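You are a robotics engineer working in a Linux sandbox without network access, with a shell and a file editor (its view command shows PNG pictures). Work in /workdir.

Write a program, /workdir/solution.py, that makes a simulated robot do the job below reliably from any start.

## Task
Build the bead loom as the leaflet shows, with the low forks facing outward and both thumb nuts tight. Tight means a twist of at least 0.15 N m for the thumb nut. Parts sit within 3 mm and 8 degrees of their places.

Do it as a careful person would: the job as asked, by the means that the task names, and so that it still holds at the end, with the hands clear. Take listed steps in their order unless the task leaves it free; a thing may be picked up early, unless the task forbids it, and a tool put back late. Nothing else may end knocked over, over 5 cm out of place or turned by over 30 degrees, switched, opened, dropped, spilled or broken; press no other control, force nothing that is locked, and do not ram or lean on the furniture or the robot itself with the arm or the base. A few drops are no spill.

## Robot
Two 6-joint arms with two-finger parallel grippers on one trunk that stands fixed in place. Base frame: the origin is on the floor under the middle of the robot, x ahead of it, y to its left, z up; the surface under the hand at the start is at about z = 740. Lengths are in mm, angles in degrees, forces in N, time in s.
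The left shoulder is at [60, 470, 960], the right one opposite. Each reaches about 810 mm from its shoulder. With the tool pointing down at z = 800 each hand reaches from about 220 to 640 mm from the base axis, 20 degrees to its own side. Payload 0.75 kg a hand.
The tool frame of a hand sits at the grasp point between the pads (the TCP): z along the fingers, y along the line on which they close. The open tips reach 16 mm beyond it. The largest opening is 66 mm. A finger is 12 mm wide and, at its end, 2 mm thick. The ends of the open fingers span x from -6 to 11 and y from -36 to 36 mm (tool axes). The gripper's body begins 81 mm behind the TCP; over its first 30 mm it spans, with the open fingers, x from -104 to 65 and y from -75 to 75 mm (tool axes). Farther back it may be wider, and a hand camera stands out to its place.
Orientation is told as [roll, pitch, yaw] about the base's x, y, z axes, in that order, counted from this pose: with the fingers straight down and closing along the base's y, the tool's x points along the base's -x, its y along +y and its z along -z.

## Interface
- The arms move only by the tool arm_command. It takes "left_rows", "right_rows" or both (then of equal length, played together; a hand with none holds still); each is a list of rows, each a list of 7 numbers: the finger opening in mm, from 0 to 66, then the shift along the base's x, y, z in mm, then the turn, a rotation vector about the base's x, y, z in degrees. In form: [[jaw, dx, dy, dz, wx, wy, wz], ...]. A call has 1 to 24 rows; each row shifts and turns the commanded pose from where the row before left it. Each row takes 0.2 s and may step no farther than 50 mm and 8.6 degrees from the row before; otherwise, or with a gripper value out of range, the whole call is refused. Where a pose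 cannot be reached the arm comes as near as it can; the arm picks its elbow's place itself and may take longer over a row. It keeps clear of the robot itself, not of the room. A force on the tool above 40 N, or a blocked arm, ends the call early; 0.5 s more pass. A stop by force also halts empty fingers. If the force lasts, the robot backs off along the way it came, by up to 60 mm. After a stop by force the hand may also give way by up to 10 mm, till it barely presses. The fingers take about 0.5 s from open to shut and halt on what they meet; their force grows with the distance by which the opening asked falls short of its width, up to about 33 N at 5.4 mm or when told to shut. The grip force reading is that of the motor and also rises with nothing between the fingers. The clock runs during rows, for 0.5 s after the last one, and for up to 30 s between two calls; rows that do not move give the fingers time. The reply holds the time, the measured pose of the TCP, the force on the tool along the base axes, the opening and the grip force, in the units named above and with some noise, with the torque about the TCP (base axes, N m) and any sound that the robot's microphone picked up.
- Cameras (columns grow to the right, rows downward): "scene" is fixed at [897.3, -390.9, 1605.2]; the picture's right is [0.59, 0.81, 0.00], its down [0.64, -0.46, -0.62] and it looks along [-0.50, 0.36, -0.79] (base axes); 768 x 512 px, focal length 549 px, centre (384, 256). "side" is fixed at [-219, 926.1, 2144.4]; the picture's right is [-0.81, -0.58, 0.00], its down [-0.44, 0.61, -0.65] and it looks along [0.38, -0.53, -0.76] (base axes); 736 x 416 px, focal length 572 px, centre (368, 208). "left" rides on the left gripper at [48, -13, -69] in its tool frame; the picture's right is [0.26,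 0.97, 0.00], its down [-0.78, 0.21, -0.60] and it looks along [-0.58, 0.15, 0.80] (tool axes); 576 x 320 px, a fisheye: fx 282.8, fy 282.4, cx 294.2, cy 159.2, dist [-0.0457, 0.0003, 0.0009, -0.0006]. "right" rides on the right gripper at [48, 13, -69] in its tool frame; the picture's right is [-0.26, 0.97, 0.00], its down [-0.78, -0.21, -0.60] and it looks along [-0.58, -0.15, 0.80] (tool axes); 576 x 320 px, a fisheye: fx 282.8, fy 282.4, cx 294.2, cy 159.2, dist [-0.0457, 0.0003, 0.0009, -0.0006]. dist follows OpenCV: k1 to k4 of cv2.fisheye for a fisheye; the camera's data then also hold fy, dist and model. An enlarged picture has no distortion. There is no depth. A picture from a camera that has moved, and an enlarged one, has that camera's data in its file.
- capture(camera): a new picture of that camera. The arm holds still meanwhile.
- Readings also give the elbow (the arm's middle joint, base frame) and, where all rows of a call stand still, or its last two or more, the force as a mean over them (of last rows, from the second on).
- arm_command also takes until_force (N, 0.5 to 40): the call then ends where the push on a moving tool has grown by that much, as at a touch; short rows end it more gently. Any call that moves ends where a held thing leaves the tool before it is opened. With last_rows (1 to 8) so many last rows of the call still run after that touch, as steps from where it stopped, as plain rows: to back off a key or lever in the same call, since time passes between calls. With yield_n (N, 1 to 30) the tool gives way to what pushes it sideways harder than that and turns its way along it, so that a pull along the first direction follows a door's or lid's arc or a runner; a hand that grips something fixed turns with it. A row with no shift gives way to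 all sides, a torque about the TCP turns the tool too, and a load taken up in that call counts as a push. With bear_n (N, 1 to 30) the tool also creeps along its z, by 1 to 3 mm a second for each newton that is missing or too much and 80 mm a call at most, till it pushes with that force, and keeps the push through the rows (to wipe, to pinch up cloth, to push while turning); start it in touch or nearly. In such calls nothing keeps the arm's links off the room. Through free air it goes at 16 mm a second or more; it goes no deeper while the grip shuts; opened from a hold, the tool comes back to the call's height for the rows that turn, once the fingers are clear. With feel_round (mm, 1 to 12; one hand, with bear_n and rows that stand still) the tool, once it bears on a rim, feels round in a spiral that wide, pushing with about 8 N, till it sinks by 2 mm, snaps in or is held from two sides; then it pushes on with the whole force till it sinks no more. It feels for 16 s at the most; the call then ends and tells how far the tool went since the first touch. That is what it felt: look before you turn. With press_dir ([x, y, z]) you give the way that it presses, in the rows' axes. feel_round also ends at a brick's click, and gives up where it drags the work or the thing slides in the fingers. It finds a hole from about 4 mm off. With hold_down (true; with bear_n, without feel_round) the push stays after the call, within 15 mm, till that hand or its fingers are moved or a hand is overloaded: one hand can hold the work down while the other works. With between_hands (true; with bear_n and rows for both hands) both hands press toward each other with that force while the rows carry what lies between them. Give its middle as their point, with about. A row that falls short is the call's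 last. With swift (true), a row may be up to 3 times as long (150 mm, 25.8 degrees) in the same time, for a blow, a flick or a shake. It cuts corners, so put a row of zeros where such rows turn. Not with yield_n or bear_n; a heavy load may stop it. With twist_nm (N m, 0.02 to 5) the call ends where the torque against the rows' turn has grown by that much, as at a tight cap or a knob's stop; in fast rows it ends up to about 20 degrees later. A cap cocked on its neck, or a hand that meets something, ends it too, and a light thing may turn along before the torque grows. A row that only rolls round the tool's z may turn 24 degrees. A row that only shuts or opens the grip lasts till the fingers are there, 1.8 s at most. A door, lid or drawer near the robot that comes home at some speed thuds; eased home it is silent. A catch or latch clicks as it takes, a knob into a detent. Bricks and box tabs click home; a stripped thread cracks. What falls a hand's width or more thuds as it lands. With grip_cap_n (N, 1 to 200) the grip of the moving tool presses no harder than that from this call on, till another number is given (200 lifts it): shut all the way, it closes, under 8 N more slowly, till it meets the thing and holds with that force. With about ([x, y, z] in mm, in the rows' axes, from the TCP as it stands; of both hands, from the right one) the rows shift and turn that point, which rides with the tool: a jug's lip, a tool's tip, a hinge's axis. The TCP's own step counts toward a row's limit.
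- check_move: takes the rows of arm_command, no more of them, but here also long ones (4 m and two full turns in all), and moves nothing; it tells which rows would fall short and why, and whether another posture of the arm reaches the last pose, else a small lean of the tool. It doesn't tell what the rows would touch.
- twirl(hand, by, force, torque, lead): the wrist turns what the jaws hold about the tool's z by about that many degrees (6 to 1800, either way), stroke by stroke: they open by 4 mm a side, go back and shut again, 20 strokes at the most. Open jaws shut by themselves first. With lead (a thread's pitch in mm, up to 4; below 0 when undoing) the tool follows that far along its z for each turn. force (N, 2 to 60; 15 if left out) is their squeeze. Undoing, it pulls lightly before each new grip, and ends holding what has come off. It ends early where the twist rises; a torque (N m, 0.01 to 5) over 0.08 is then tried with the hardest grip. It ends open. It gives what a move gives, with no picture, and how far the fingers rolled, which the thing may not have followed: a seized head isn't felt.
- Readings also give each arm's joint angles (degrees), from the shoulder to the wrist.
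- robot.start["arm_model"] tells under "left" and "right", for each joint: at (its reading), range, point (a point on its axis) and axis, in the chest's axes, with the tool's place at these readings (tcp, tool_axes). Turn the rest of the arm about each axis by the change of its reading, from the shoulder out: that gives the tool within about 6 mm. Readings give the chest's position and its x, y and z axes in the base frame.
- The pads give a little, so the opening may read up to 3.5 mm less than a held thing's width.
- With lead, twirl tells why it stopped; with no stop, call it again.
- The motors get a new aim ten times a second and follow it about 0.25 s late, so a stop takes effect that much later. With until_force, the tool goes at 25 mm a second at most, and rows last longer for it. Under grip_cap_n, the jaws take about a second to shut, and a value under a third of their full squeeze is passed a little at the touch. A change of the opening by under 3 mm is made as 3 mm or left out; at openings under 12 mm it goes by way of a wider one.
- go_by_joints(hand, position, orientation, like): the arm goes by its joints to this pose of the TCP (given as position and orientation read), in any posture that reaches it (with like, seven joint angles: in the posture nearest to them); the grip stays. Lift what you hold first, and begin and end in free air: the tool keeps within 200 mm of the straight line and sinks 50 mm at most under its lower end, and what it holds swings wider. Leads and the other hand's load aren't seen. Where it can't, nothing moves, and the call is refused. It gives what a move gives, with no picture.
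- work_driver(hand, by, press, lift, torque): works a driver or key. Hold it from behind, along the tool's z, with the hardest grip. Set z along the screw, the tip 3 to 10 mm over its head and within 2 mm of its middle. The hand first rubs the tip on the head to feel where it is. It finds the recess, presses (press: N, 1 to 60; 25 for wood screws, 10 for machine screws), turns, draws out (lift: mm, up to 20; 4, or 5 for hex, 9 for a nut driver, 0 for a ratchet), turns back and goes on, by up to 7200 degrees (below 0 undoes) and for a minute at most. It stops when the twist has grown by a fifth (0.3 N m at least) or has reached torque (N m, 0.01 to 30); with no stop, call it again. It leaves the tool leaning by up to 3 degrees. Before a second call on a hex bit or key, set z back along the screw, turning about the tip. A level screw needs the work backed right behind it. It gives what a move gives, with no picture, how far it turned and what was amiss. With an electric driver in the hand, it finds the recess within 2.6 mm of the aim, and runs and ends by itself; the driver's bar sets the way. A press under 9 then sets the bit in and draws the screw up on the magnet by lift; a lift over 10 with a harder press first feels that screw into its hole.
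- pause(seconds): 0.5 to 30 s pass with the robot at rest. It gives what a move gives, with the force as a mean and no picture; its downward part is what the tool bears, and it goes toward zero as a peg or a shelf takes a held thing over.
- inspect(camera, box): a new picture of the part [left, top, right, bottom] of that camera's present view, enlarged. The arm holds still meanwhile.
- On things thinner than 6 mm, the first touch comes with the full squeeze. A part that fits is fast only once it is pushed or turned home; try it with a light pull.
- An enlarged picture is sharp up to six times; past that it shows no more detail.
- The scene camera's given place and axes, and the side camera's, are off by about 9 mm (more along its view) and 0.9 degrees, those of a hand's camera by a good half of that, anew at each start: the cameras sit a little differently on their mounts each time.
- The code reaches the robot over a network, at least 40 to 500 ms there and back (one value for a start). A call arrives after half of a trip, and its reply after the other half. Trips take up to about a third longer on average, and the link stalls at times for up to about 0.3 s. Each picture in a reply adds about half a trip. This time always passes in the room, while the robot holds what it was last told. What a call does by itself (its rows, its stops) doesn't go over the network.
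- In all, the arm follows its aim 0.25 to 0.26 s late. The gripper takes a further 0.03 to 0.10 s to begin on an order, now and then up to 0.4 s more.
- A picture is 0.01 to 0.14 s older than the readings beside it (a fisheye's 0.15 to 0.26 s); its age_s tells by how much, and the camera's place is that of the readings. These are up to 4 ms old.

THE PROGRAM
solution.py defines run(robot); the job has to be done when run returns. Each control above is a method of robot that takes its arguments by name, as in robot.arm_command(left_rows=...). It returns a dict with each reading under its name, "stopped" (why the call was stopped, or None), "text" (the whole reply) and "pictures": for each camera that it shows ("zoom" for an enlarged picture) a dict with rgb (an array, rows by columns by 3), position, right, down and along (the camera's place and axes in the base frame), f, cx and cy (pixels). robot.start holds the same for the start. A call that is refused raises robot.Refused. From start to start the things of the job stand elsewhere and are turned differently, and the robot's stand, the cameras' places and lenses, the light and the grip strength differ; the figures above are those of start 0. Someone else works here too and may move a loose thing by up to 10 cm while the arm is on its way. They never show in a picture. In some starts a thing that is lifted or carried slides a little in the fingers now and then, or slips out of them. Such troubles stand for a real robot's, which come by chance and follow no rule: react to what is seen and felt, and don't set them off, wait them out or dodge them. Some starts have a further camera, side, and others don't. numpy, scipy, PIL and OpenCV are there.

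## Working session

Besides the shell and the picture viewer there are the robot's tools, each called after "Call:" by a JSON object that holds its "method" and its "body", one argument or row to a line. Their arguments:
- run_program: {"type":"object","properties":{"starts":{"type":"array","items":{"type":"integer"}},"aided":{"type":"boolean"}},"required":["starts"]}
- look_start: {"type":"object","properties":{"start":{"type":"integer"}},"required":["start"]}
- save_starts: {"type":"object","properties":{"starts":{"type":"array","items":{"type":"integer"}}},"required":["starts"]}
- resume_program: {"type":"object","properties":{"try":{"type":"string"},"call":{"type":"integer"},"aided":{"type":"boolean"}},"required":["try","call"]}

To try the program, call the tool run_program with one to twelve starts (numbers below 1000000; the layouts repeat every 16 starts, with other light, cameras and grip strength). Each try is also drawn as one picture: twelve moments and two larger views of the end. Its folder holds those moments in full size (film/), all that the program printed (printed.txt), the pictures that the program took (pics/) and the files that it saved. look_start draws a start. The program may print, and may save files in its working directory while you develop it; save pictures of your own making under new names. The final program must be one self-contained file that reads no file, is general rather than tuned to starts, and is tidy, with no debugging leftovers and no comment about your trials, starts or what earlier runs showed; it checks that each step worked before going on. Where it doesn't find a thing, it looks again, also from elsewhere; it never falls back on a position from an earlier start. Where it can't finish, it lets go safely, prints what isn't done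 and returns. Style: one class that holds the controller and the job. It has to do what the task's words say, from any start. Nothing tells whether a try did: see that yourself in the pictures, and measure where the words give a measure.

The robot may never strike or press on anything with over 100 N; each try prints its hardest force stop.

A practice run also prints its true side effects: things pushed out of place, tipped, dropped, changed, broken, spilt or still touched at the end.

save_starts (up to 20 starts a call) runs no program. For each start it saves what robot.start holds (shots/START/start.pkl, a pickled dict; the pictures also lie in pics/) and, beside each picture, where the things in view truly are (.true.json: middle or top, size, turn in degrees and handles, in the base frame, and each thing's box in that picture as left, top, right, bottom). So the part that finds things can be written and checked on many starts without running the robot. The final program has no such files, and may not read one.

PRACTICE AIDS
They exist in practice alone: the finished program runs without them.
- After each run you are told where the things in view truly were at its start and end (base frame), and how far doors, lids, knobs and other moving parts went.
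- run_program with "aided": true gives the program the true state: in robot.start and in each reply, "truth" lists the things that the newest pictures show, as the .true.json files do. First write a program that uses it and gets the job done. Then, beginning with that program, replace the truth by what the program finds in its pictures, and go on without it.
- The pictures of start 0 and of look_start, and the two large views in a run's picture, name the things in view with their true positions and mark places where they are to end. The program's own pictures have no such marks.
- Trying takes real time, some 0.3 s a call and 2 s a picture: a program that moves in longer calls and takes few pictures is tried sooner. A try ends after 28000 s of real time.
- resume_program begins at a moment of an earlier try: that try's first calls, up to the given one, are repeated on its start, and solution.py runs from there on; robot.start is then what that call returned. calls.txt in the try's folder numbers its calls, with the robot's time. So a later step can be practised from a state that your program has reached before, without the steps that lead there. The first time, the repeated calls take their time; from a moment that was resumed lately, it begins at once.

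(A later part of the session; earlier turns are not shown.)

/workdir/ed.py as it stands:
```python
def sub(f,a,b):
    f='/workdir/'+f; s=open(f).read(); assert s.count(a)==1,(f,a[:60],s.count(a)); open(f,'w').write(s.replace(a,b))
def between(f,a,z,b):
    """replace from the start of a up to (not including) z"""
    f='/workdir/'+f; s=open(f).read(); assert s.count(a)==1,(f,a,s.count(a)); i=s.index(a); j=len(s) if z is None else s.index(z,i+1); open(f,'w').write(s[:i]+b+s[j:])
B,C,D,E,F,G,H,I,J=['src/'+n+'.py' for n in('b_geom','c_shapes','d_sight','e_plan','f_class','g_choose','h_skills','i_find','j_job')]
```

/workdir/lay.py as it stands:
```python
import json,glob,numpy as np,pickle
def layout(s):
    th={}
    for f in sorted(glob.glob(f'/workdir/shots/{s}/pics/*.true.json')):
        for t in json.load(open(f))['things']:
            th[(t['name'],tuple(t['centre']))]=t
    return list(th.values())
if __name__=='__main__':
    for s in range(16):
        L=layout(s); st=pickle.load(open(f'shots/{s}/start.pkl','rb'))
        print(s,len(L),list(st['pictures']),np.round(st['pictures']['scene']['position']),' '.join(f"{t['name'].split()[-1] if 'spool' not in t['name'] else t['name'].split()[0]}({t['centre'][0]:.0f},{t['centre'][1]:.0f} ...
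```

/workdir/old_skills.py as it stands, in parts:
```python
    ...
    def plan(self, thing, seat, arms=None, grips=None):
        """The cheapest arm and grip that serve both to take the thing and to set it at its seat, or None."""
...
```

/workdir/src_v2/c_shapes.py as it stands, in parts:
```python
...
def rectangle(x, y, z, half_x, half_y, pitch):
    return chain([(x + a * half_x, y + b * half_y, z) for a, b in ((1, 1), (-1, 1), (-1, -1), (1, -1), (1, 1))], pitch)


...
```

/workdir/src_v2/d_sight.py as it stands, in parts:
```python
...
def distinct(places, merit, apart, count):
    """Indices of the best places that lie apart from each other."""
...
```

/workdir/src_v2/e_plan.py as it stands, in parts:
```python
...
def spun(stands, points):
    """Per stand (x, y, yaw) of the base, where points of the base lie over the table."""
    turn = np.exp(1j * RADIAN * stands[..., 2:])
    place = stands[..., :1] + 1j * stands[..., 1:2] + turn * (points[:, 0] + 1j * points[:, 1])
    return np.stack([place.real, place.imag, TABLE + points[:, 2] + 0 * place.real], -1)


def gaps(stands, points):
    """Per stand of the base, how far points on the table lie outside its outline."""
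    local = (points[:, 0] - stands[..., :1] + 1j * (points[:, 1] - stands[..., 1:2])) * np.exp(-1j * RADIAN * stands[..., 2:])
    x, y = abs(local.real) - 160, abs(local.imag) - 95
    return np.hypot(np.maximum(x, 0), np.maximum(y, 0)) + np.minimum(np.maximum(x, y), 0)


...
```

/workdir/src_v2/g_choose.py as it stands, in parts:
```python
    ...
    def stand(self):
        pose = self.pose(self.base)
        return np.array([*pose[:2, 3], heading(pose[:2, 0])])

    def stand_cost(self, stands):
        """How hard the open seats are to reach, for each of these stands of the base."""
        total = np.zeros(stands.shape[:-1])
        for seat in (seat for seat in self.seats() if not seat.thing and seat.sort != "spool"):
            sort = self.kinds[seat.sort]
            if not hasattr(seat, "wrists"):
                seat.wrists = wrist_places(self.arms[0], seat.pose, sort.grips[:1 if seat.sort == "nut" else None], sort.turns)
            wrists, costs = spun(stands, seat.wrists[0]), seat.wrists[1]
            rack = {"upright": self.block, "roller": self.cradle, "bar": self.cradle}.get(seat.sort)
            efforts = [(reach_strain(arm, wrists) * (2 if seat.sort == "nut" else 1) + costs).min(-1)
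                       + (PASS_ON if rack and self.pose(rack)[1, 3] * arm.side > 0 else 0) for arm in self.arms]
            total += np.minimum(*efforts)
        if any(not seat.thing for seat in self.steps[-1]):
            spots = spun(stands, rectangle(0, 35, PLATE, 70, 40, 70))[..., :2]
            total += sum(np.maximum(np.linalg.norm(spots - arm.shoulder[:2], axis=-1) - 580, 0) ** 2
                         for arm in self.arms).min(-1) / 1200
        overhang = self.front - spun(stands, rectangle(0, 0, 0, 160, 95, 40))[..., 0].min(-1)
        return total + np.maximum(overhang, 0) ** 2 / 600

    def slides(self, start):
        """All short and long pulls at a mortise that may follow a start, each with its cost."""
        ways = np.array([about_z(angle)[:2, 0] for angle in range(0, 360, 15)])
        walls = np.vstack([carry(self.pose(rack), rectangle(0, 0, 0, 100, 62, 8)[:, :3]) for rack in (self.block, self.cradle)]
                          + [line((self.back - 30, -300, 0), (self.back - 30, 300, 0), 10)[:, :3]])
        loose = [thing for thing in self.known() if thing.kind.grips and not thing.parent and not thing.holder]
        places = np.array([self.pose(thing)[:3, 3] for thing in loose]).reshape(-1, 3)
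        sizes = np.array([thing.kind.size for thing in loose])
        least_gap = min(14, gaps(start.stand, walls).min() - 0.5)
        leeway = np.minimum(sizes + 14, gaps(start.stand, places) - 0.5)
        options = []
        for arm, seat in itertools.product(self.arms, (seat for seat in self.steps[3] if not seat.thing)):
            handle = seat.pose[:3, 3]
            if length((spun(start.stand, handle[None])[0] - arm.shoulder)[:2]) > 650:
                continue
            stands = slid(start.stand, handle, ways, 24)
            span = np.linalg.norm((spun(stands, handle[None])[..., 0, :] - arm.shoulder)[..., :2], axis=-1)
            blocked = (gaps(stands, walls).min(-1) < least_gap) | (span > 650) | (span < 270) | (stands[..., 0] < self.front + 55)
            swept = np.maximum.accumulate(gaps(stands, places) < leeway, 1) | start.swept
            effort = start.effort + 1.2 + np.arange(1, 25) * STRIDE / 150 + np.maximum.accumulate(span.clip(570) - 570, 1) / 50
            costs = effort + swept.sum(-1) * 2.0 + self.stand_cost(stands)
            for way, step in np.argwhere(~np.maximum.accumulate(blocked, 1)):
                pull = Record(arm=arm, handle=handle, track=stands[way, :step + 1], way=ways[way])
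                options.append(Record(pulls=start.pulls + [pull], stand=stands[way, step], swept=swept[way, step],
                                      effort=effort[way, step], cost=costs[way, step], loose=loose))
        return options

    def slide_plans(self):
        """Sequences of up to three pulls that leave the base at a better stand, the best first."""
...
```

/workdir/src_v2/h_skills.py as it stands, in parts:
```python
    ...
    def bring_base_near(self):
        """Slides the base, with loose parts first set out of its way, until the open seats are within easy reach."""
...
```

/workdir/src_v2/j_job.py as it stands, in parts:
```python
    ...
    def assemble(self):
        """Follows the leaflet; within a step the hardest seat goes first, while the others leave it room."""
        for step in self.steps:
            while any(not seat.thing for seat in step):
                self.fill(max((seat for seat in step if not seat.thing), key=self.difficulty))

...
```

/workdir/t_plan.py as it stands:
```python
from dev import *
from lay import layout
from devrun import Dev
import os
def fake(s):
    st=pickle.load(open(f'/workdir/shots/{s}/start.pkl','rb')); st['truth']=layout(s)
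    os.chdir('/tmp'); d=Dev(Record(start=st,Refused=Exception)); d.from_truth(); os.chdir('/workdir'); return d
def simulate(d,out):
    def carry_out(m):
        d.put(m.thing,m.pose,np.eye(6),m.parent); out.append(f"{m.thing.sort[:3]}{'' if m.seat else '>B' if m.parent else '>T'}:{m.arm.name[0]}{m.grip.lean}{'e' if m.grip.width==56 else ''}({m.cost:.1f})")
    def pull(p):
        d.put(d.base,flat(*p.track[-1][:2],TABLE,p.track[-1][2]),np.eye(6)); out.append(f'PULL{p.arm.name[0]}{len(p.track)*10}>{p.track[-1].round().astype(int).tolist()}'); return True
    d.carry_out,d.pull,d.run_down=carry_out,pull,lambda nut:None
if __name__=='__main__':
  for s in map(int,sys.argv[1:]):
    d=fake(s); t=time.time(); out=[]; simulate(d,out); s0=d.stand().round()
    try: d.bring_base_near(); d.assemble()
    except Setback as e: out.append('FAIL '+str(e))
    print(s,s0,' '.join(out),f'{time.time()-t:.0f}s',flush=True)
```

View /workdir/v/a.png

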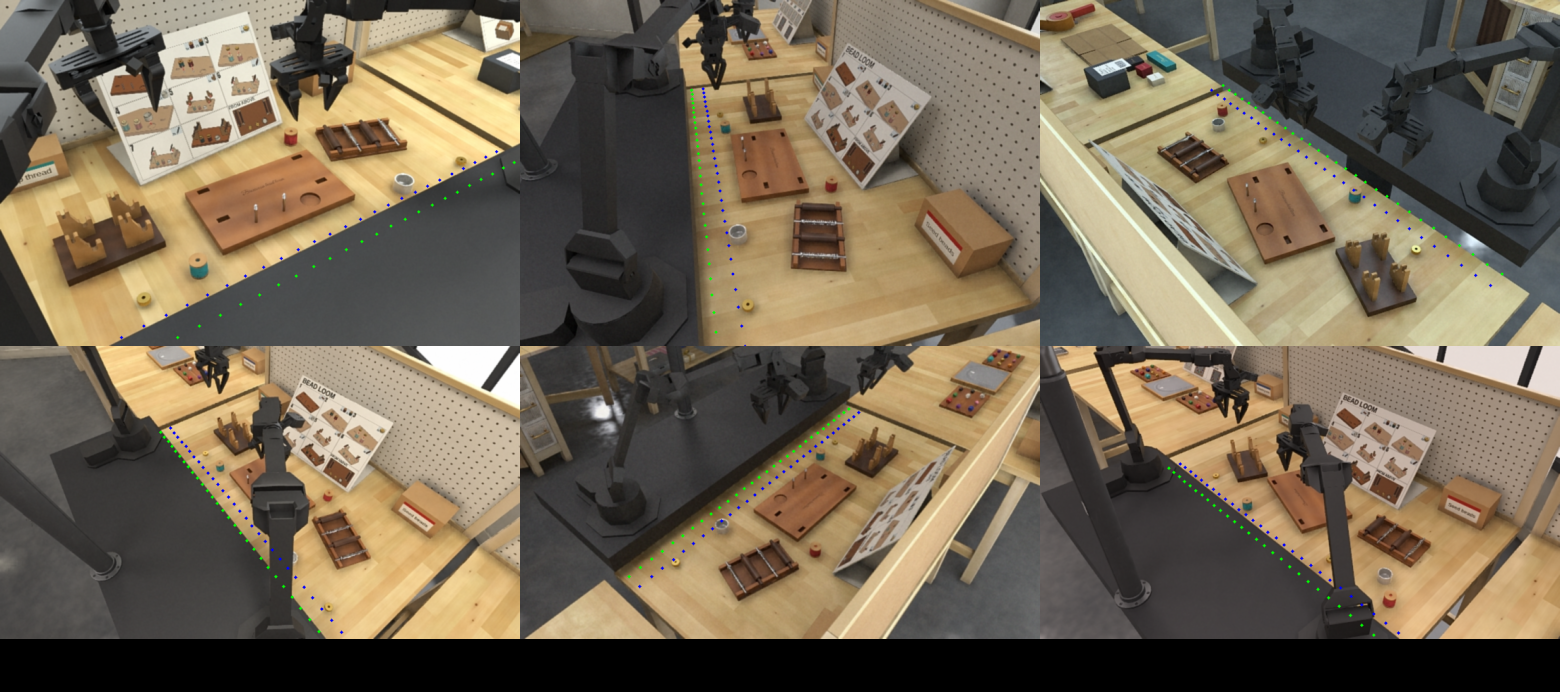

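```bash
cd /workdir; cat > t_plan2.py <<'E'
from t_plan import *
EDGE=[200,200,250,250,300,250,250,300,300,244,250,250,250,250,300,200]
for s in map(int,sys.argv[2:]):
    d=fake(s); t=time.time(); out=[]; simulate(d,out); s0=d.stand().round()
    if sys.argv[1]=='new': d.front=max(EDGE[s],225.)
    try: d.bring_base_near(); d.assemble()
    except Setback as e: out.append('FAIL '+str(e))
    over=EDGE[s]-spun(d.stand(),rectangle(0,0,0,160,95,5))[:,0].min()
    print(s,EDGE[s],'over',round(over),'moves',len(out),'cost',round(float(d.stand_cost(d.stand())),1),'max',max(float(o.split('(')[1][:-1]) for o in out if '(' in o),*[o for o in out if 'PULL' in o or 'FAIL' in o],flush=True)
E
(python3 t_plan2.py old 0 1 2 3 4 5 6 7 > v/h1.txt & python3 t_plan2.py old 8 9 10 11 12 13 14 15 > v/h2.txt; wait); cat v/h1.txt v/h2.txt | cut -c1-170
python3 - <<'E'
from ed import *
sub(G,'''        overhang = self.front - spun(stands, rectangle(0, 0, 0, 160, 95, 40))[..., 0].min(-1)
        return total + np.maximum(overhang, 0) ** 2 / 600
''','''        return total

    def overhang(self, stands):
        """How far the base juts over the table's front edge."""
        return self.front - spun(stands, np.array(list(itertools.product((-160, 160), (-95, 95), [0]))))[..., 0].min(-1)
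''')
sub(G,'''            blocked = (gaps(stands, walls).min(-1) < least_gap) | (span > 650) | (span < 270) | (stands[..., 0] < self.front + 55)
''','''            blocked = (gaps(stands, walls).min(-1) < least_gap) | (span > 650) | (span < 270)
            blocked |= self.overhang(stands) > max(self.overhang(start.stand), 0)
''')
E
(python3 t_plan2.py new 0 1 2 3 4 5 6 7 > v/h1.txt & python3 t_plan2.py new 8 9 10 11 12 13 14 15 > v/h2.txt; wait); cat v/h1.txt v/h2.txt | cut -c1-170
```

```text
0 200 over -58 moves 21 cost 2.0 max 6.3 PULLl150>[354, 62, 101] PULLr80>[356, 128, 91]
1 200 over -10 moves 16 cost 2.3 max 3.8 PULLr130>[357, -15, 68]
2 250 over -10 moves 18 cost 2.3 max 7.5 PULLl190>[382, -99, 80]
3 250 over -21 moves 17 cost 0.1 max 3.8 PULLr40>[368, -47, 89]
4 300 over 19 moves 17 cost 0.5 max 5.8 PULLl120>[400, -50, -81]
5 250 over -33 moves 17 cost 0.0 max 8.6 PULLl160>[416, -43, -75]
6 250 over -42 moves 19 cost 0.0 max 5.8 PULLr50>[423, -52, 16] PULLl190>[394, 80, 46] PULLr220>[400, -49, 85]
7 300 over 14 moves 19 cost 0.2 max 5.2 PULLl190>[466, -106, -64] PULLr100>[405, -74, -81]
8 300 over 42 moves 22 cost 2.9 max 6.9 PULLl180>[447, 59, 129] PULLr210>[356, 144, 91]
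9 244 over 5 moves 16 cost 0.1 max 4.3 PULLl70>[353, -38, -83]
10 250 over -12 moves 19 cost 0.9 max 6.4 PULLl160>[364, 80, 104] PULLl80>[361, 136, 91]
11 250 over 7 moves 16 cost 2.4 max 5.4 PULLr70>[414, -49, -7]
12 250 over 2 moves 22 cost 3.6 max 6.7 PULLr200>[375, 47, 139] PULLl160>[388, 132, 109]
13 250 over -43 moves 20 cost 0.0 max 7.7 PULLr80>[429, 59, -107]
14 300 over 0 moves 18 cost 0.0 max 8.4 PULLl130>[464, -25, -68] PULLr120>[395, -54, -90]
15 200 over -6 moves 14 cost 3.4 max 5.5 PULLl100>[366, 43, 0]
0 200 over -29 moves 15 cost 0.0 max 3.8 PULLl150>[354, 62, 101] PULLr60>[325, 39, 90]
1 200 over -29 moves 18 cost 0.0 max 3.8 PULLr110>[373, -4, 69] PULLl40>[361, -28, 75]
2 250 over -1 moves 18 cost 0.0 max 7.6 PULLl240>[351, -89, 88]
3 250 over -4 moves 17 cost 0.0 max 3.7 PULLr40>[354, -45, 92]
4 300 over -1 moves 18 cost 0.0 max 7.2 PULLr70>[438, 34, -105] PULLl40>[418, 53, -98]
5 250 over -8 moves 19 cost 0.0 max 8.4 PULLl190>[403, -87, -69]
6 250 over -3 moves 16 cost 0.0 max 7.7 PULLr90>[417, -2, 3]
7 300 over -4 moves 19 cost 0.0 max 5.5 PULLr100>[493, -72, -113] PULLl140>[409, -73, -86]
8 300 over -2 moves 9 cost 27.4 max 3.9 PULLr120>[486, 44, 75] PULLl110>[416, 90, 91] PULLr20>[404, 96, 87] FAIL the thumb nut does not get to its place
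9 244 over -1 moves 16 cost 0.0 max 4.3 PULLl70>[367, -37, -80]
10 250 over -11 moves 20 cost 0.0 max 7.0 PULLl140>[379, 75, 101] PULLl80>[360, 139, 91]
11 250 over -1 moves 16 cost 0.0 max 6.0 PULLl90>[412, -36, -1]
12 250 over -5 moves 17 cost 0.0 max 5.8 PULLr70>[416, 11, 179]
13 250 over -43 moves 19 cost 0.0 max 7.7 PULLr80>[429, 59, -107]
14 300 over -8 moves 18 cost 0.0 max 8.6 PULLr100>[492, 29, -110] PULLl150>[413, -46, -86]
15 200 over -26 moves 16 cost 0.0 max 5.6 PULLl70>[389, 89, -2]
```

```bash
cd /workdir; python3 - <<'E'
from ed import *
between(G,"    def slide_plans(self):",None,'''    def slide_plans(self):
        """Sequences of pulls that leave the base at a better stand, the best first.

        They have up to three pulls, and more, with wider turns of the base, only while seats remain hard to reach."""
        here = Record(pulls=[], stand=self.stand(), swept=False, effort=0.0)
        plans, starts = [], [here]
        for depth in range(7):
            hard = depth > 0 and self.stand_cost(min(plans, key=lambda plan: plan.cost).stand) > OUT_OF_REACH / 2
            options = [option for start in starts for option in self.slides(start)] if depth < 3 or hard else []
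            if not options:
                break
            stands, merits = np.array([option.stand for option in options]), [-option.cost for option in options]
            chosen = distinct(stands * (1, 1, 2.5), merits, 35, 10) + distinct(stands * (0.1, 0.1, 1), merits, 9, 30 * hard)
            starts = [options[index] for index in sorted(set(chosen))]
            plans += starts
        limit = self.stand_cost(here.stand) - 1.0 - self.vain_pulls ** 2
        return sorted((plan for plan in plans if plan.cost < limit), key=lambda plan: plan.cost)
''')
E
sed -i "s/,flush=True)/,f'{time.time()-t:.0f}s',flush=True)/" t_plan2.py; python3 t_plan2.py new 8 | cut -c1-250
```

```text
8 300 over -2 moves 9 cost 27.4 max 3.9 PULLr120>[486, 44, 75] PULLl110>[416, 90, 91] PULLr20>[404, 96, 87] FAIL the thumb nut does not get to its place 102s
```

```bash
cd /workdir; ls; wc -l src/*; cat mk.sh; cat ed.py; cat sol_dev.py
```

```text
__pycache__
an1.py
an2.py
an3.py
an4.py
build.py
cal11.py
dev.py
devrun.py
ed.py
fits
last.sh
lay.py
lf.sh
lg.sh
lib.py
ls.sh
mk.sh
mont.py
old_skills.py
ortho.py
pics
plot.py
res.sh
runs
shots
showp.py
sol_aided.py
sol_dev.py
sol_drop.py
solution.py
src
src_v1
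src_v2
start0
t_arm.py
t_arm2.py
t_arm3.py
t_bal.py
t_base.py
t_base2.py
t_base3.py
t_bias.py
t_bias2.py
t_brass.py
t_c.py
t_clear.py
t_collar.py
t_crop.py
t_edge.py
t_f4.py
t_fing.py
t_fing2.py
t_fing3.py
t_flip.py
t_held.py
t_install.py
t_ja.py
t_k.py
t_motion.py
t_mv.py
t_p1.py
t_p2.py
t_p3.py
t_p4.py
t_park.py
t_plan.py
t_plan2.py
t_rec.py
t_slab.py
t_thick.py
t_tumble.py
v
x_nut.py
    11 src/a_head.py
   140 src/b_geom.py
   206 src/c_shapes.py
   274 src/d_sight.py
   236 src/e_plan.py
   477 src/f_class.py
   157 src/g_choose.py
   363 src/h_skills.py
   163 src/i_find.py
   155 src/j_job.py
  2182 total
cat /workdir/src/*.py > /workdir/build.py
def sub(f,a,b):
    f='/workdir/'+f; s=open(f).read(); assert s.count(a)==1,(f,a[:60],s.count(a)); open(f,'w').write(s.replace(a,b))
def between(f,a,z,b):
    """replace from the start of a up to (not including) z"""
    f='/workdir/'+f; s=open(f).read(); assert s.count(a)==1,(f,a,s.count(a)); i=s.index(a); j=len(s) if z is None else s.index(z,i+1); open(f,'w').write(s[:i]+b+s[j:])
B,C,D,E,F,G,H,I,J=['src/'+n+'.py' for n in('b_geom','c_shapes','d_sight','e_plan','f_class','g_choose','h_skills','i_find','j_job')]
import sys; sys.path.insert(0,'/workdir')
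from devrun import *
def run(robot):
    d=Dev(robot)
    guarded(d,d.build)
```

```bash
cd /workdir; cat src/a_head.py src/b_geom.py src/e_plan.py
```

```text
"""Builds the bead loom of the leaflet with two soft arms and four cameras."""

import functools
import itertools
import math
from types import SimpleNamespace as Record

import cv2
import numpy as np
from scipy.spatial import ConvexHull


# --------------------------------------------------------------------------- poses

UP = np.array([0.0, 0.0, 1.0])
TOOL_DOWN = np.diag([-1.0, 1.0, -1.0])
RADIAN = math.pi / 180


def rotation(vector):
    """Rotation matrix of a rotation vector in degrees."""
    return cv2.Rodrigues(np.asarray(vector, float) * RADIAN)[0]


def rotation_vector(matrix):
    return cv2.Rodrigues(np.ascontiguousarray(matrix))[0].ravel() / RADIAN


def about_x(angle):
    c, s = math.cos(angle * RADIAN), math.sin(angle * RADIAN)
    return np.array([[1, 0, 0], [0, c, -s], [0, s, c]])


def about_y(angle):
    c, s = math.cos(angle * RADIAN), math.sin(angle * RADIAN)
    return np.array([[c, 0, s], [0, 1, 0], [-s, 0, c]])


def about_z(angle):
    c, s = math.cos(angle * RADIAN), math.sin(angle * RADIAN)
    return np.array([[c, -s, 0], [s, c, 0], [0, 0, 1]])


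def frame(position=(0, 0, 0), axes=None):
    pose = np.eye(4)
    pose[:3, 3] = position
    if axes is not None:
        pose[:3, :3] = axes
    return pose


def flat(x, y, z, yaw=0.0):
    return frame((x, y, z), about_z(yaw))


def inverse(pose):
    return frame(-pose[:3, 3] @ pose[:3, :3], pose[:3, :3].T)


def carry(pose, points):
    return np.asarray(points, float) @ pose[:3, :3].T + pose[:3, 3]


def shifted(pose, shift):
    return frame(pose[:3, 3] + shift, pose[:3, :3])


def nudged(pose, twist):
    """The pose shifted by twist[:3] and turned about its own origin by twist[3:]."""
    return frame(pose[:3, 3] + twist[:3], rotation(twist[3:]) @ pose[:3, :3])


def twist_between(start, end):
    return np.r_[end[:3, 3] - start[:3, 3], rotation_vector(end[:3, :3] @ start[:3, :3].T)]


def length(vector):
    return float(np.linalg.norm(vector))


def unit(vectors):
    vectors = np.asarray(vectors, float)
    return vectors / np.maximum(np.linalg.norm(vectors, axis=-1, keepdims=True), 1e-9)


def angle_between(a, b):
    return math.acos(np.clip(unit(a) @ unit(b), -1, 1)) / RADIAN


def heading(vector):
    return math.atan2(vector[1], vector[0]) / RADIAN


def wrapped(angle):
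    return (angle + 180) % 360 - 180


# --------------------------------------------------------------------------- arm geometry

JOINTS = [0, 1, 3, 4, 5, 6]


def arm_geometry(name, start):
    model = start["arm_model"][name]
    points = np.array(model["point"]) + start["chest position"]
    upper = points[3] - points[1]
    return Record(
        name=name,
        side=1 if name == "right" else -1,
        shoulder=points[1],
        upper=length(upper),
        bend=math.copysign(angle_between(upper, UP), upper[0]) - model["at"][1],
        fore=length(points[5] - points[3]),
        hand=length(np.array(model["tcp"]) - model["point"][5]),
        limits=np.array(model["range"])[JOINTS].T,
    )


def skeleton(arm, q):
    """Elbow, wrist and tool pose at the joint angles q."""
    swing = about_z(arm.side * q[0])
    elbow = arm.shoulder + (swing @ about_y(q[1] + arm.bend))[:, 2] * arm.upper
    forearm = swing @ about_y(q[1] + q[2])
    wrist = elbow + forearm[:, 2] * arm.fore
    axes = forearm @ about_z(arm.side * q[3]) @ about_y(q[4]) @ about_z(arm.side * q[5])
    return elbow, wrist, frame(wrist + axes[:, 2] * arm.hand, axes)


def tool_pose(arm, q):
    return skeleton(arm, q)[2]


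def joint_angles(arm, pose):
    """Elbow-up joint angles for one or many tool poses; beyond reach, those of the stretched arm."""
    x, y, z = (pose[..., :3, 3] - pose[..., :3, 2] * arm.hand - arm.shoulder).T
    knee = np.arccos(np.clip((x * x + y * y + z * z - arm.upper ** 2 - arm.fore ** 2) / (2 * arm.upper * arm.fore), -1, 1))
    slope = np.arctan2(np.hypot(x, y), z) - np.arctan2(arm.fore * np.sin(knee), arm.upper + arm.fore * np.cos(knee))
    swing, pitch = np.arctan2(y, x), slope + knee
    east, north, up = np.moveaxis(pose[..., :3, :3].T, 1, 0)
    outward, across = east * np.cos(swing) + north * np.sin(swing), north * np.cos(swing) - east * np.sin(swing)
    below, along = outward * np.cos(pitch) - up * np.sin(pitch), outward * np.sin(pitch) + up * np.cos(pitch)
    angles = np.array([swing, slope, knee, np.arctan2(across[2], below[2]), np.arccos(np.clip(along[2], -1, 1)),
                       np.arctan2(along[1], -along[0])]).T / RADIAN
    return angles * (arm.side, 1, 1, arm.side, 1, arm.side) + (0, -arm.bend, arm.bend, 0, 0, 0)


def jacobian(arm, q):
    """Tool twist (mm, degrees) per degree of each joint."""
    pose = tool_pose(arm, q)
    return np.array([twist_between(pose, tool_pose(arm, q + step)) for step in np.eye(6) * 0.05]).T / 0.05



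# --------------------------------------------------------------------------- grips and room

NUT_OFFSET = 2.5
TIP = np.array([2.8, 0, 16])
TRUNK_FRONT, TRUNK_TOP = 190.0, 845.0


def grip(point, spin, lean, back, width, cost=0.0):
    """A way to hold a part at a point: spun about the part's z, and leaning about the line on which the fingers close."""
    axes = about_z(spin) @ about_y(lean) @ TOOL_DOWN
    return Record(pose=frame(point - axes[:, 2] * back, axes), width=width, cost=cost + min(lean ** 2 / 900, 4), lean=lean)


def round_grips(low, top, width):
    """Grips across a round part from all sides; from above, the fingertips come down to the low height."""
    grips = []
    for lean in range(-171, 181, 9):
        slant = min(abs(lean), 180 - abs(lean))
        height = low + min(slant, 45) / 45 * (top / 2 + 1.5 - low)
        grips.append(grip((0, 0, height if abs(lean) <= 90 else top - height), 0, lean, 16 - min(slant, 45) / 6, width))
        grips[-1].pose = grips[-1].pose @ frame((-NUT_OFFSET, 0, 0))
    return grips


def upright_grips():
    grips = []
    for lean, spin in itertools.product(range(-135, 136, 9), (0, 180)):
        if abs(lean) <= 45:
            grips += [grip((-10, 0, 46), spin, lean, 11, 12, 0.8), grip((4, 0, 26), spin + 90, lean, 9, 56, 1.5)]
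        if abs(lean) >= 36:
            grips.append(grip((4, 0, 24), spin + 90, lean, 14, 56, 2.5))
        grips.append(grip((0, 0, 20), spin, lean, 12, 12))
    return grips


def shaft_grips(width):
    choices = [(0, 9 if width > 15 else 11, 0), (0, 13.5, 1.5), (-26, 12, 3), (26, 12, 3)]
    return [grip((0, along, 0), 90, lean, back, width, cost) for lean in range(-40, 41, 10) for along, back, cost in choices]


def handle_grips():
    """Shut fingertips in a mortise."""
    return [Record(pose=frame(axes=axes) @ frame(UP * 9 - TIP), width=0, cost=(lean / 22) ** 2)
            for lean in (0, 10, 20, 30) for way in range(0, 360, 30 if lean else 360) for spin in (0, 180)
            for axes in [rotation(about_z(way)[:, 0] * lean) @ about_z(spin) @ TOOL_DOWN]]


def kind(shape, rests, grips=(), axis=None, turns=(np.eye(4),), sure=0.5):
    """A sort of thing: its shape, the poses in which it rests on a flat top (the right way up first), its grips, the
    axis about which it is round, the turns that leave it the same, and the least score of a true sighting."""
    corners = abs(shape.bulks[:, :3]) + shape.bulks[:, 3:6]
    size = (np.linalg.norm(corners[:, :2], axis=1) + shape.bulks[:, 6]).max()
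    rests = [frame(np.r_[-(axes @ shape.middle)[:2] * (tilt != 0), height], axes)
             for roll, tilt, height in rests for axes in [about_y(tilt) @ about_z(roll)]]
    return Record(shape=shape, rests=rests, grips=sorted(grips, key=lambda hold: hold.cost), axis=axis, turns=turns,
                  sure=sure, size=size)


def kinds():
    spins = [flat(0, 0, 0, angle) for angle in range(0, 360, 15)]
    rolls = [frame(axes=about_y(angle) @ about_z(end)) for angle in range(0, 360, 9) for end in (0, 180)]
    level = (0, 0, 0)
    return {
        "base": kind(base_shape(), [level]),
        "block": kind(block_shape(), [level]),
        "cradle": kind(cradle_shape(), [level], sure=0.4),
        "spool": kind(spool_shape(), [level, (0, 90, 16.7)], round_grips(12, SPOOL_HEIGHT, 33), 2, spins, 0.4),
        "nut": kind(nut_shape(), [level, (0, 90, 11.6), (0, 180, 13)], round_grips(3, 13, 24), 2, spins, 0.4),
        "cup": kind(cup_shape(), [level, (0, 90, 21), (0, 180, 28)], round_grips(12, 28, 42), 2, spins, 0.4),
        "upright": kind(upright_shape(), [(0, 0, TENON), (90, 90, 6), (-90, 90, 6), (180, 90, 24), (0, 90, 32)],
                        upright_grips(), sure=0.45),
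        "roller": kind(shaft_shape(10.8, 42.5, 5), [(0, 0, 10.8)], shaft_grips(22), 1, rolls, 0.35),
        "bar": kind(shaft_shape(6, 42, 2.5), [(0, 0, 6)], shaft_grips(12), 1, rolls, 0.3),
    }


def yaws(sort, rest, step):
    """The turns about the vertical that tell a resting thing apart."""
    if sort.axis is not None and abs(rest[2, sort.axis]) > 0.99:
        return [0.0]
    return np.arange(0, 180 if sort.axis == 1 else 360, step)


def tumbles(sort):
    """Poses over the origin in which a part that has fallen may lean on other things."""
    heights = (np.arange(180) + 0.5) / 90 - 1
    stances = []
    for number, height in enumerate(heights):
        for spin in range(0, 360, 15) if sort.axis is None else [0]:
            axes = about_z(137.508 * number) @ about_y(math.acos(height) / RADIAN) @ about_z(spin)
            axes = axes @ about_x(90) if sort.axis == 1 else axes
            stances.append(frame(np.r_[-(axes @ sort.shape.middle)[:2], -(sort.shape.edges[:, :3] @ axes[2]).min()], axes))
    return stances


def seat(sort, pose, depth, colour=None):
    """A place on the base for a sort of part, which goes in by this depth."""
    return Record(sort=sort, pose=pose, depth=depth, colour=colour, thing=None)


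def leaflet_steps():
    """The seats on the base, step by step."""
    def shafts(sort, fork, depth):
        return [seat(sort, flat(end * (122 + fork[0]), 30, PLATE + fork[1]), depth) for end in (1, -1)]

    return [
        [seat("spool", flat(*stud, PLATE), STUD_TOP - PLATE, colour) for colour, stud in STUDS.items()],
        [seat("nut", flat(*stud, NUT_FOOT), STUD_TOP - NUT_FOOT, "brass") for stud in STUDS.values()],
        [seat("cup", flat(*RECESS, PLATE - RECESS_DEPTH), RECESS_DEPTH)],
        [seat("upright", flat(x, y, PLATE, 0 if x > 0 else 180), TENON) for x, y in MORTISES],
        shafts("roller", LOW_FORK, 21.0),
        shafts("bar", HIGH_FORK, 16.5),
    ]


def distances(points, bulks):
    """For each point the distance to the nearest bulk, below zero inside one."""
    beyond = abs(points[..., None, :] - bulks[:, :3]) - bulks[:, 3:6]
    sideways = np.linalg.norm(np.maximum(beyond[..., :2], 0), axis=-1) + np.minimum(beyond[..., :2].max(-1), 0) - bulks[:, 6]
    outside = np.hypot(np.maximum(sideways, 0), np.maximum(beyond[..., 2], 0))
    return (outside + np.minimum(np.maximum(sideways, beyond[..., 2]), 0)).min(-1)


def least_distance(points, obstacles):
    """The distance from the points to the nearest obstacle, as far as it is under 40 mm."""
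    least = 40.0
    for place, sort in obstacles:
        near = points[np.linalg.norm(points - carry(place, sort.shape.middle), axis=1) < sort.shape.radius + 40]
        if len(near):
            least = min(least, distances(carry(inverse(place), near), sort.shape.bulks).min())
    return least


def trunk_distance(points):
    return np.maximum(points[:, 0] - TRUNK_FRONT, points[:, 2] - TRUNK_TOP).min()


def reach_strain(arm, wrists):
    """What it costs to hold the wrist at these places: nothing well within reach, OUT_OF_REACH and more beyond it."""
    offset = np.asarray(wrists) - arm.shoulder
    spare = arm.upper + arm.fore - np.linalg.norm(offset, axis=-1) - np.maximum(-offset[..., 2] - 10, 0) * 0.35
    return np.where(spare > 13, np.maximum(65 - spare, 0) ** 2 / 1200, OUT_OF_REACH + (13 - spare) * 0.15)


def strain(arm, pose):
    """What it costs to hold the tool at one or many poses: reach, joint limits and a straight wrist count."""
    cost, q = reach_strain(arm, pose[..., :3, 3] - pose[..., :3, 2] * arm.hand), joint_angles(arm, pose)
    spare = np.minimum(q - arm.limits[0], arm.limits[1] - q)
    roll, bend, spin = q[..., 3], q[..., 4], q[..., 5]
    barred = (cost >= OUT_OF_REACH) | (spare < (0, 2.5, 2.5, 10, 10, 10)).any(-1) | (bend < 12) | (abs(roll) > 110)
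    return np.where(barred, np.inf, cost + (np.maximum(35 - bend, 0) / 20) ** 2 + (spin / 300) ** 2 + (roll / 100) ** 2)


def grip_costs(arm, places, grips, turns):
    """Per place, grip and turn of a part onto itself, what the grip costs as far as the arm and the table decide it."""
    tools = np.array(places)[:, None, None] @ np.array(turns) @ np.array([hold.pose for hold in grips])[:, None]
    costs, steep = np.full(tools.shape[:3], np.inf), tools[..., 2, 2] < -0.5
    tools, corners = tools[steep], hand_corners(arm.side)
    low = (tools[:, 2, :3] @ corners.T).min(1, initial=0) + tools[:, 2, 3] < TABLE - 2
    costs[steep] = np.where(low, np.inf, strain(arm, tools) + (np.arccos(np.minimum(-tools[:, 2, 2], 1)) / RADIAN / 42) ** 2)
    return costs + np.array([hold.cost / 2 for hold in grips])[:, None]


def cheapest_path(costs, tolls, ends):
    """The cheapest way from place 0 to one of the end places, as (place, grip) pairs: taken up, set down, and so on.

    costs holds a row for each place and a column for each grip; the toll of a place is paid for setting down there."""
    values = np.where(ends, tolls, np.inf)
    while True:
        onward = costs + values[:, None]
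        totals = costs + onward.min(0)
        better = np.where(ends, values, totals.min(1) + tolls)
        if np.array_equal(better, values):
            break
        values = better
    path, place = [], 0
    while not ends[place] and totals[place].min() < np.inf:
        hold = totals[place].argmin()
        path += [(place, hold), (onward[:, hold].argmin(), hold)]
        place = path[-1][0]
    return path, totals[0].min()


def within_reach(arm, pose):
    wrist = pose[:3, 3] - pose[:3, 2] * arm.hand - arm.shoulder
    return shifted(pose, unit(wrist) * min(arm.upper + arm.fore - 11 - length(wrist), 0))


# --------------------------------------------------------------------------- sliding the base

OUT_OF_REACH = 8.0
PASS_ON = 3.0
SLIDING_RADIUS = 150.0
STRIDE, RAKE = 10.0, 40.0


def spun(stands, points):
    """Per stand (x, y, yaw) of the base, where points of the base lie over the table."""
    turn = np.exp(1j * RADIAN * stands[..., 2:])
    place = stands[..., :1] + 1j * stands[..., 1:2] + turn * (points[:, 0] + 1j * points[:, 1])
    return np.stack([place.real, place.imag, TABLE + points[:, 2] + 0 * place.real], -1)


def gaps(stands, points):
    """Per stand of the base, how far points on the table lie outside its outline."""
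    local = (points[:, 0] - stands[..., :1] + 1j * (points[:, 1] - stands[..., 1:2])) * np.exp(-1j * RADIAN * stands[..., 2:])
    x, y = abs(local.real) - 160, abs(local.imag) - 95
    return np.hypot(np.maximum(x, 0), np.maximum(y, 0)) + np.minimum(np.maximum(x, y), 0)


def slid(stand, handle, ways, count):
    """The stands that the base passes while a point of it is drawn along each of the ways."""
    stands, track = np.tile(stand, (len(ways), 1)), []
    for _ in range(count):
        lever = spun(stands, handle[None])[:, 0, :2] - stands[:, :2]
        across = lever[:, ::-1] * (-1, 1)
        turn = (across * ways).sum(1, keepdims=True) * STRIDE / (SLIDING_RADIUS ** 2 + handle[:2] @ handle[:2])
        stands = stands + np.c_[ways * STRIDE - across * turn, turn / RADIAN]
        track.append(stands)
    return np.stack(track, 1)


def wrist_places(arm, pose, grips, turns):
    """Where the wrist may be to hold a part at a pose, and what each choice costs."""
    choices = {}
    for hold, turn in itertools.product(grips, turns):
        tool = pose @ turn @ hold.pose
        lean = angle_between(tool[:3, 2], -UP)
        if lean < 38:
            wrist = tool[:3, 3] - tool[:3, 2] * arm.hand
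            key, cost = tuple(np.round(wrist[:2] / 35)), hold.cost + (lean / 30) ** 2
            choices[key] = min(choices.get(key, (np.inf,)), (cost, *wrist))
    choices = np.array(list(choices.values()))
    return choices[:, 1:], choices[:, 0]
```

```bash
cd /workdir; cat src/g_choose.py
```

```text
    # ----------------------------------------------------------------------- choosing grips

    def room_cost(self, arm, pose, opening, obstacles):
        """What the lack of room costs when the hand comes down to a pose and goes up again, and what failures near it add."""
        cost = sum(4 * math.exp(-(length(twist_between(pose, failed)) / 16) ** 2) for failed in self.failed_goals)
        for lift in (0, 10, 25, 50):
            room = self.clearance(arm, shifted(pose, UP * lift), opening, obstacles)
            if room < 3:
                return np.inf
            cost += max(10 - room, 0) ** 2 / 100 + max(6 - room, 0) ** 2 / 10
        return cost

    def best_turn(self, arm, thing, place, hold, rough, obstacles):
        """The full cost of a grip on the thing at a place, and the turn of the thing onto itself that makes it least."""
        best, obstacles = (np.inf, None), obstacles + [(place, thing.kind)]
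        for index in np.argsort(rough):
            if rough[index] >= best[0]:
                break
            turn = thing.kind.turns[index]
            cost = rough[index] + self.room_cost(arm, place @ turn @ hold.pose, min(hold.width + 16, 66), obstacles)
            if cost < best[0]:
                best = cost, turn
        return best

    def berth(self, parent, pose, toll=0.0, seat=None):
        """A place for a part, on the table or on a parent."""
        return Record(parent=parent, pose=pose, place=self.pose(parent) @ pose if parent else pose, toll=toll, seat=seat)

    def free_berths(self, thing, rests, keep_off=None):
        """Places on the table and on the base, within reach of either arm or both, where the thing may rest like this."""
        size = thing.kind.size if len(rests) == 1 else max(thing.kind.size, thing.kind.shape.radius)
        spots = [self.berth(None, flat(x, y, TABLE)) for x in np.arange(self.front + size + 10, self.back - 90, 25)
                 for y in range(-450, 451, 25)]
        spots = [spot for spot in spots if keep_off is None or gaps(keep_off, spot.place[None, :3, 3]).min() > 65]
        spots += [self.berth(self.base, flat(x, y, PLATE)) for x in range(-70, 71, 20) for y in range(-5, 76, 20)
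                  if y + size < 105 and self.base.rest is not None]
        places = np.array([spot.place[:3, 3] for spot in spots])
        room = np.min([distances(carry(inverse(pose), places + UP * 15), sort.shape.bulks) if sort is not self.base.kind else
                       np.where(places[:, 2] > TABLE + 1, 99, distances(carry(inverse(pose), places), sort.shape.bulks))
                       for pose, sort in self.obstacles([thing])], 0) - size
        tolls = np.where(room < 12, np.inf, np.maximum(45 - room, 0) ** 2 / 600)
        tolls += np.linalg.norm(places - self.pose(thing)[:3, 3], axis=1) / 800
        spans = [np.linalg.norm(places[:, :2] - arm.shoulder[:2], axis=1) for arm in self.arms]
        left, right = [(np.maximum(span - 500, 0) ** 2 + np.maximum(380 - span, 0) ** 2) / 4000 for span in spans]
        chosen = {index for far, count in ((left, 3), (right, 3), (left + right, 5))
                  for index in distinct(places, -tolls - far, 38, count)}
        return [self.berth(spots[index].parent, spots[index].pose @ flat(0, 0, 0, yaw) @ rest, PASS_ON + tolls[index] / 2)
                for index in sorted(chosen) for rest in rests for yaw in yaws(thing.kind, rest, 30)]

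    def route(self, thing, goals, stops=()):
        """The first move on the thing's cheapest way to one of the goals, on which it may be gripped anew at the stops."""
        arms, grips = self.arms, thing.kind.grips
        if thing.holder:
            arms, grips = [thing.holder], [Record(pose=inverse(self.own_pose(thing)), width=thing.holder.width, cost=0, lean=0)]
        berths = [self.berth(None, self.pose(thing), np.inf), *stops, *goals]
        holds, obstacles, turns = list(itertools.product(arms, grips)), self.obstacles([thing]), {}
        rough = np.hstack([grip_costs(arm, [berth.place for berth in berths], grips, thing.kind.turns) for arm in arms])
        if thing.sort == "nut" and berths[-1].seat:
            rough[-1, [hold.lean != 0 for _, hold in holds]] = np.inf
        costs, tolls = rough.min(2), np.array([berth.toll for berth in berths])
        if thing.holder:
            costs[0], turns[0, 0] = 0.0, np.eye(4)
        while True:
            path, cost = cheapest_path(costs, tolls, np.arange(len(berths)) > len(stops))
            if not path:
                return Record(cost=np.inf)
            if all(edge in turns for edge in path):
                (arm, hold), berth = holds[path[0][1]], berths[path[1][0]]
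                return Record(thing=thing, arm=arm, grip=hold, start=turns[path[0]], parent=berth.parent, seat=berth.seat,
                              pose=berth.pose @ turns[path[1]], cost=cost)
            for place, index in set(path) - set(turns):
                costs[place, index], turns[place, index] = self.best_turn(
                    holds[index][0], thing, berths[place].place, holds[index][1], rough[place, index], obstacles)

    def next_move(self, things, seat):
        """The first move on the cheapest way of one of the things to the seat, or None if there is no way."""
        goals = [self.berth(self.base, seat.pose, seat=seat)]
        for rests in (things[0].kind.rests[:1], things[0].kind.rests):
            move = min((self.route(thing, goals, self.free_berths(thing, rests)) for thing in things), key=lambda move: move.cost)
            if move.cost < np.inf:
                return move
        return None

    # ----------------------------------------------------------------------- choosing where the base stands

    def stand(self):
        pose = self.pose(self.base)
        return np.array([*pose[:2, 3], heading(pose[:2, 0])])

    def stand_cost(self, stands):
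        """How hard the open seats are to reach, for each of these stands of the base."""
        total = np.zeros(stands.shape[:-1])
        for seat in (seat for seat in self.seats() if not seat.thing and seat.sort != "spool"):
            sort = self.kinds[seat.sort]
            if not hasattr(seat, "wrists"):
                seat.wrists = wrist_places(self.arms[0], seat.pose, sort.grips[:1 if seat.sort == "nut" else None], sort.turns)
            wrists, costs = spun(stands, seat.wrists[0]), seat.wrists[1]
            rack = {"upright": self.block, "roller": self.cradle, "bar": self.cradle}.get(seat.sort)
            efforts = [(reach_strain(arm, wrists) * (2 if seat.sort == "nut" else 1) + costs).min(-1)
                       + (PASS_ON if rack and self.pose(rack)[1, 3] * arm.side > 0 else 0) for arm in self.arms]
            total += np.minimum(*efforts)
        if any(not seat.thing for seat in self.steps[-1]):
            spots = spun(stands, rectangle(0, 35, PLATE, 70, 40, 70))[..., :2]
            total += sum(np.maximum(np.linalg.norm(spots - arm.shoulder[:2], axis=-1) - 580, 0) ** 2
                         for arm in self.arms).min(-1) / 1200
        return total

    def overhang(self, stands):
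        """How far the base juts over the table's front edge."""
        return self.front - spun(stands, np.array(list(itertools.product((-160, 160), (-95, 95), [0]))))[..., 0].min(-1)

    def slides(self, start):
        """All short and long pulls at a mortise that may follow a start, each with its cost."""
        ways = np.array([about_z(angle)[:2, 0] for angle in range(0, 360, 15)])
        walls = np.vstack([carry(self.pose(rack), rectangle(0, 0, 0, 100, 62, 8)[:, :3]) for rack in (self.block, self.cradle)]
                          + [line((self.back - 30, -300, 0), (self.back - 30, 300, 0), 10)[:, :3]])
        loose = [thing for thing in self.known() if thing.kind.grips and not thing.parent and not thing.holder]
        places = np.array([self.pose(thing)[:3, 3] for thing in loose]).reshape(-1, 3)
        sizes = np.array([thing.kind.size for thing in loose])
        least_gap = min(14, gaps(start.stand, walls).min() - 0.5)
        leeway = np.minimum(sizes + 14, gaps(start.stand, places) - 0.5)
        options = []
        for arm, seat in itertools.product(self.arms, (seat for seat in self.steps[3] if not seat.thing)):
            handle = seat.pose[:3, 3]
            if length((spun(start.stand, handle[None])[0] - arm.shoulder)[:2]) > 650:
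                continue
            stands = slid(start.stand, handle, ways, 24)
            span = np.linalg.norm((spun(stands, handle[None])[..., 0, :] - arm.shoulder)[..., :2], axis=-1)
            blocked = (gaps(stands, walls).min(-1) < least_gap) | (span > 650) | (span < 270)
            blocked |= self.overhang(stands) > max(self.overhang(start.stand), 0)
            swept = np.maximum.accumulate(gaps(stands, places) < leeway, 1) | start.swept
            effort = start.effort + 1.2 + np.arange(1, 25) * STRIDE / 150 + np.maximum.accumulate(span.clip(570) - 570, 1) / 50
            costs = effort + swept.sum(-1) * 2.0 + self.stand_cost(stands)
            for way, step in np.argwhere(~np.maximum.accumulate(blocked, 1)):
                pull = Record(arm=arm, handle=handle, track=stands[way, :step + 1], way=ways[way])
                options.append(Record(pulls=start.pulls + [pull], stand=stands[way, step], swept=swept[way, step],
                                      effort=effort[way, step], cost=costs[way, step], loose=loose))
        return options

    def slide_plans(self):
        """Sequences of pulls that leave the base at a better stand, the best first.

        They have up to three pulls, and more, with wider turns of the base, only while seats remain hard to reach."""
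        here = Record(pulls=[], stand=self.stand(), swept=False, effort=0.0)
        plans, starts = [], [here]
        for depth in range(7):
            hard = depth > 0 and self.stand_cost(min(plans, key=lambda plan: plan.cost).stand) > OUT_OF_REACH / 2
            options = [option for start in starts for option in self.slides(start)] if depth < 3 or hard else []
            if not options:
                break
            stands, merits = np.array([option.stand for option in options]), [-option.cost for option in options]
            chosen = distinct(stands * (1, 1, 2.5), merits, 35, 10) + distinct(stands * (0.1, 0.1, 1), merits, 9, 30 * hard)
            starts = [options[index] for index in sorted(set(chosen))]
            plans += starts
        limit = self.stand_cost(here.stand) - 1.0 - self.vain_pulls ** 2
        return sorted((plan for plan in plans if plan.cost < limit), key=lambda plan: plan.cost)
```

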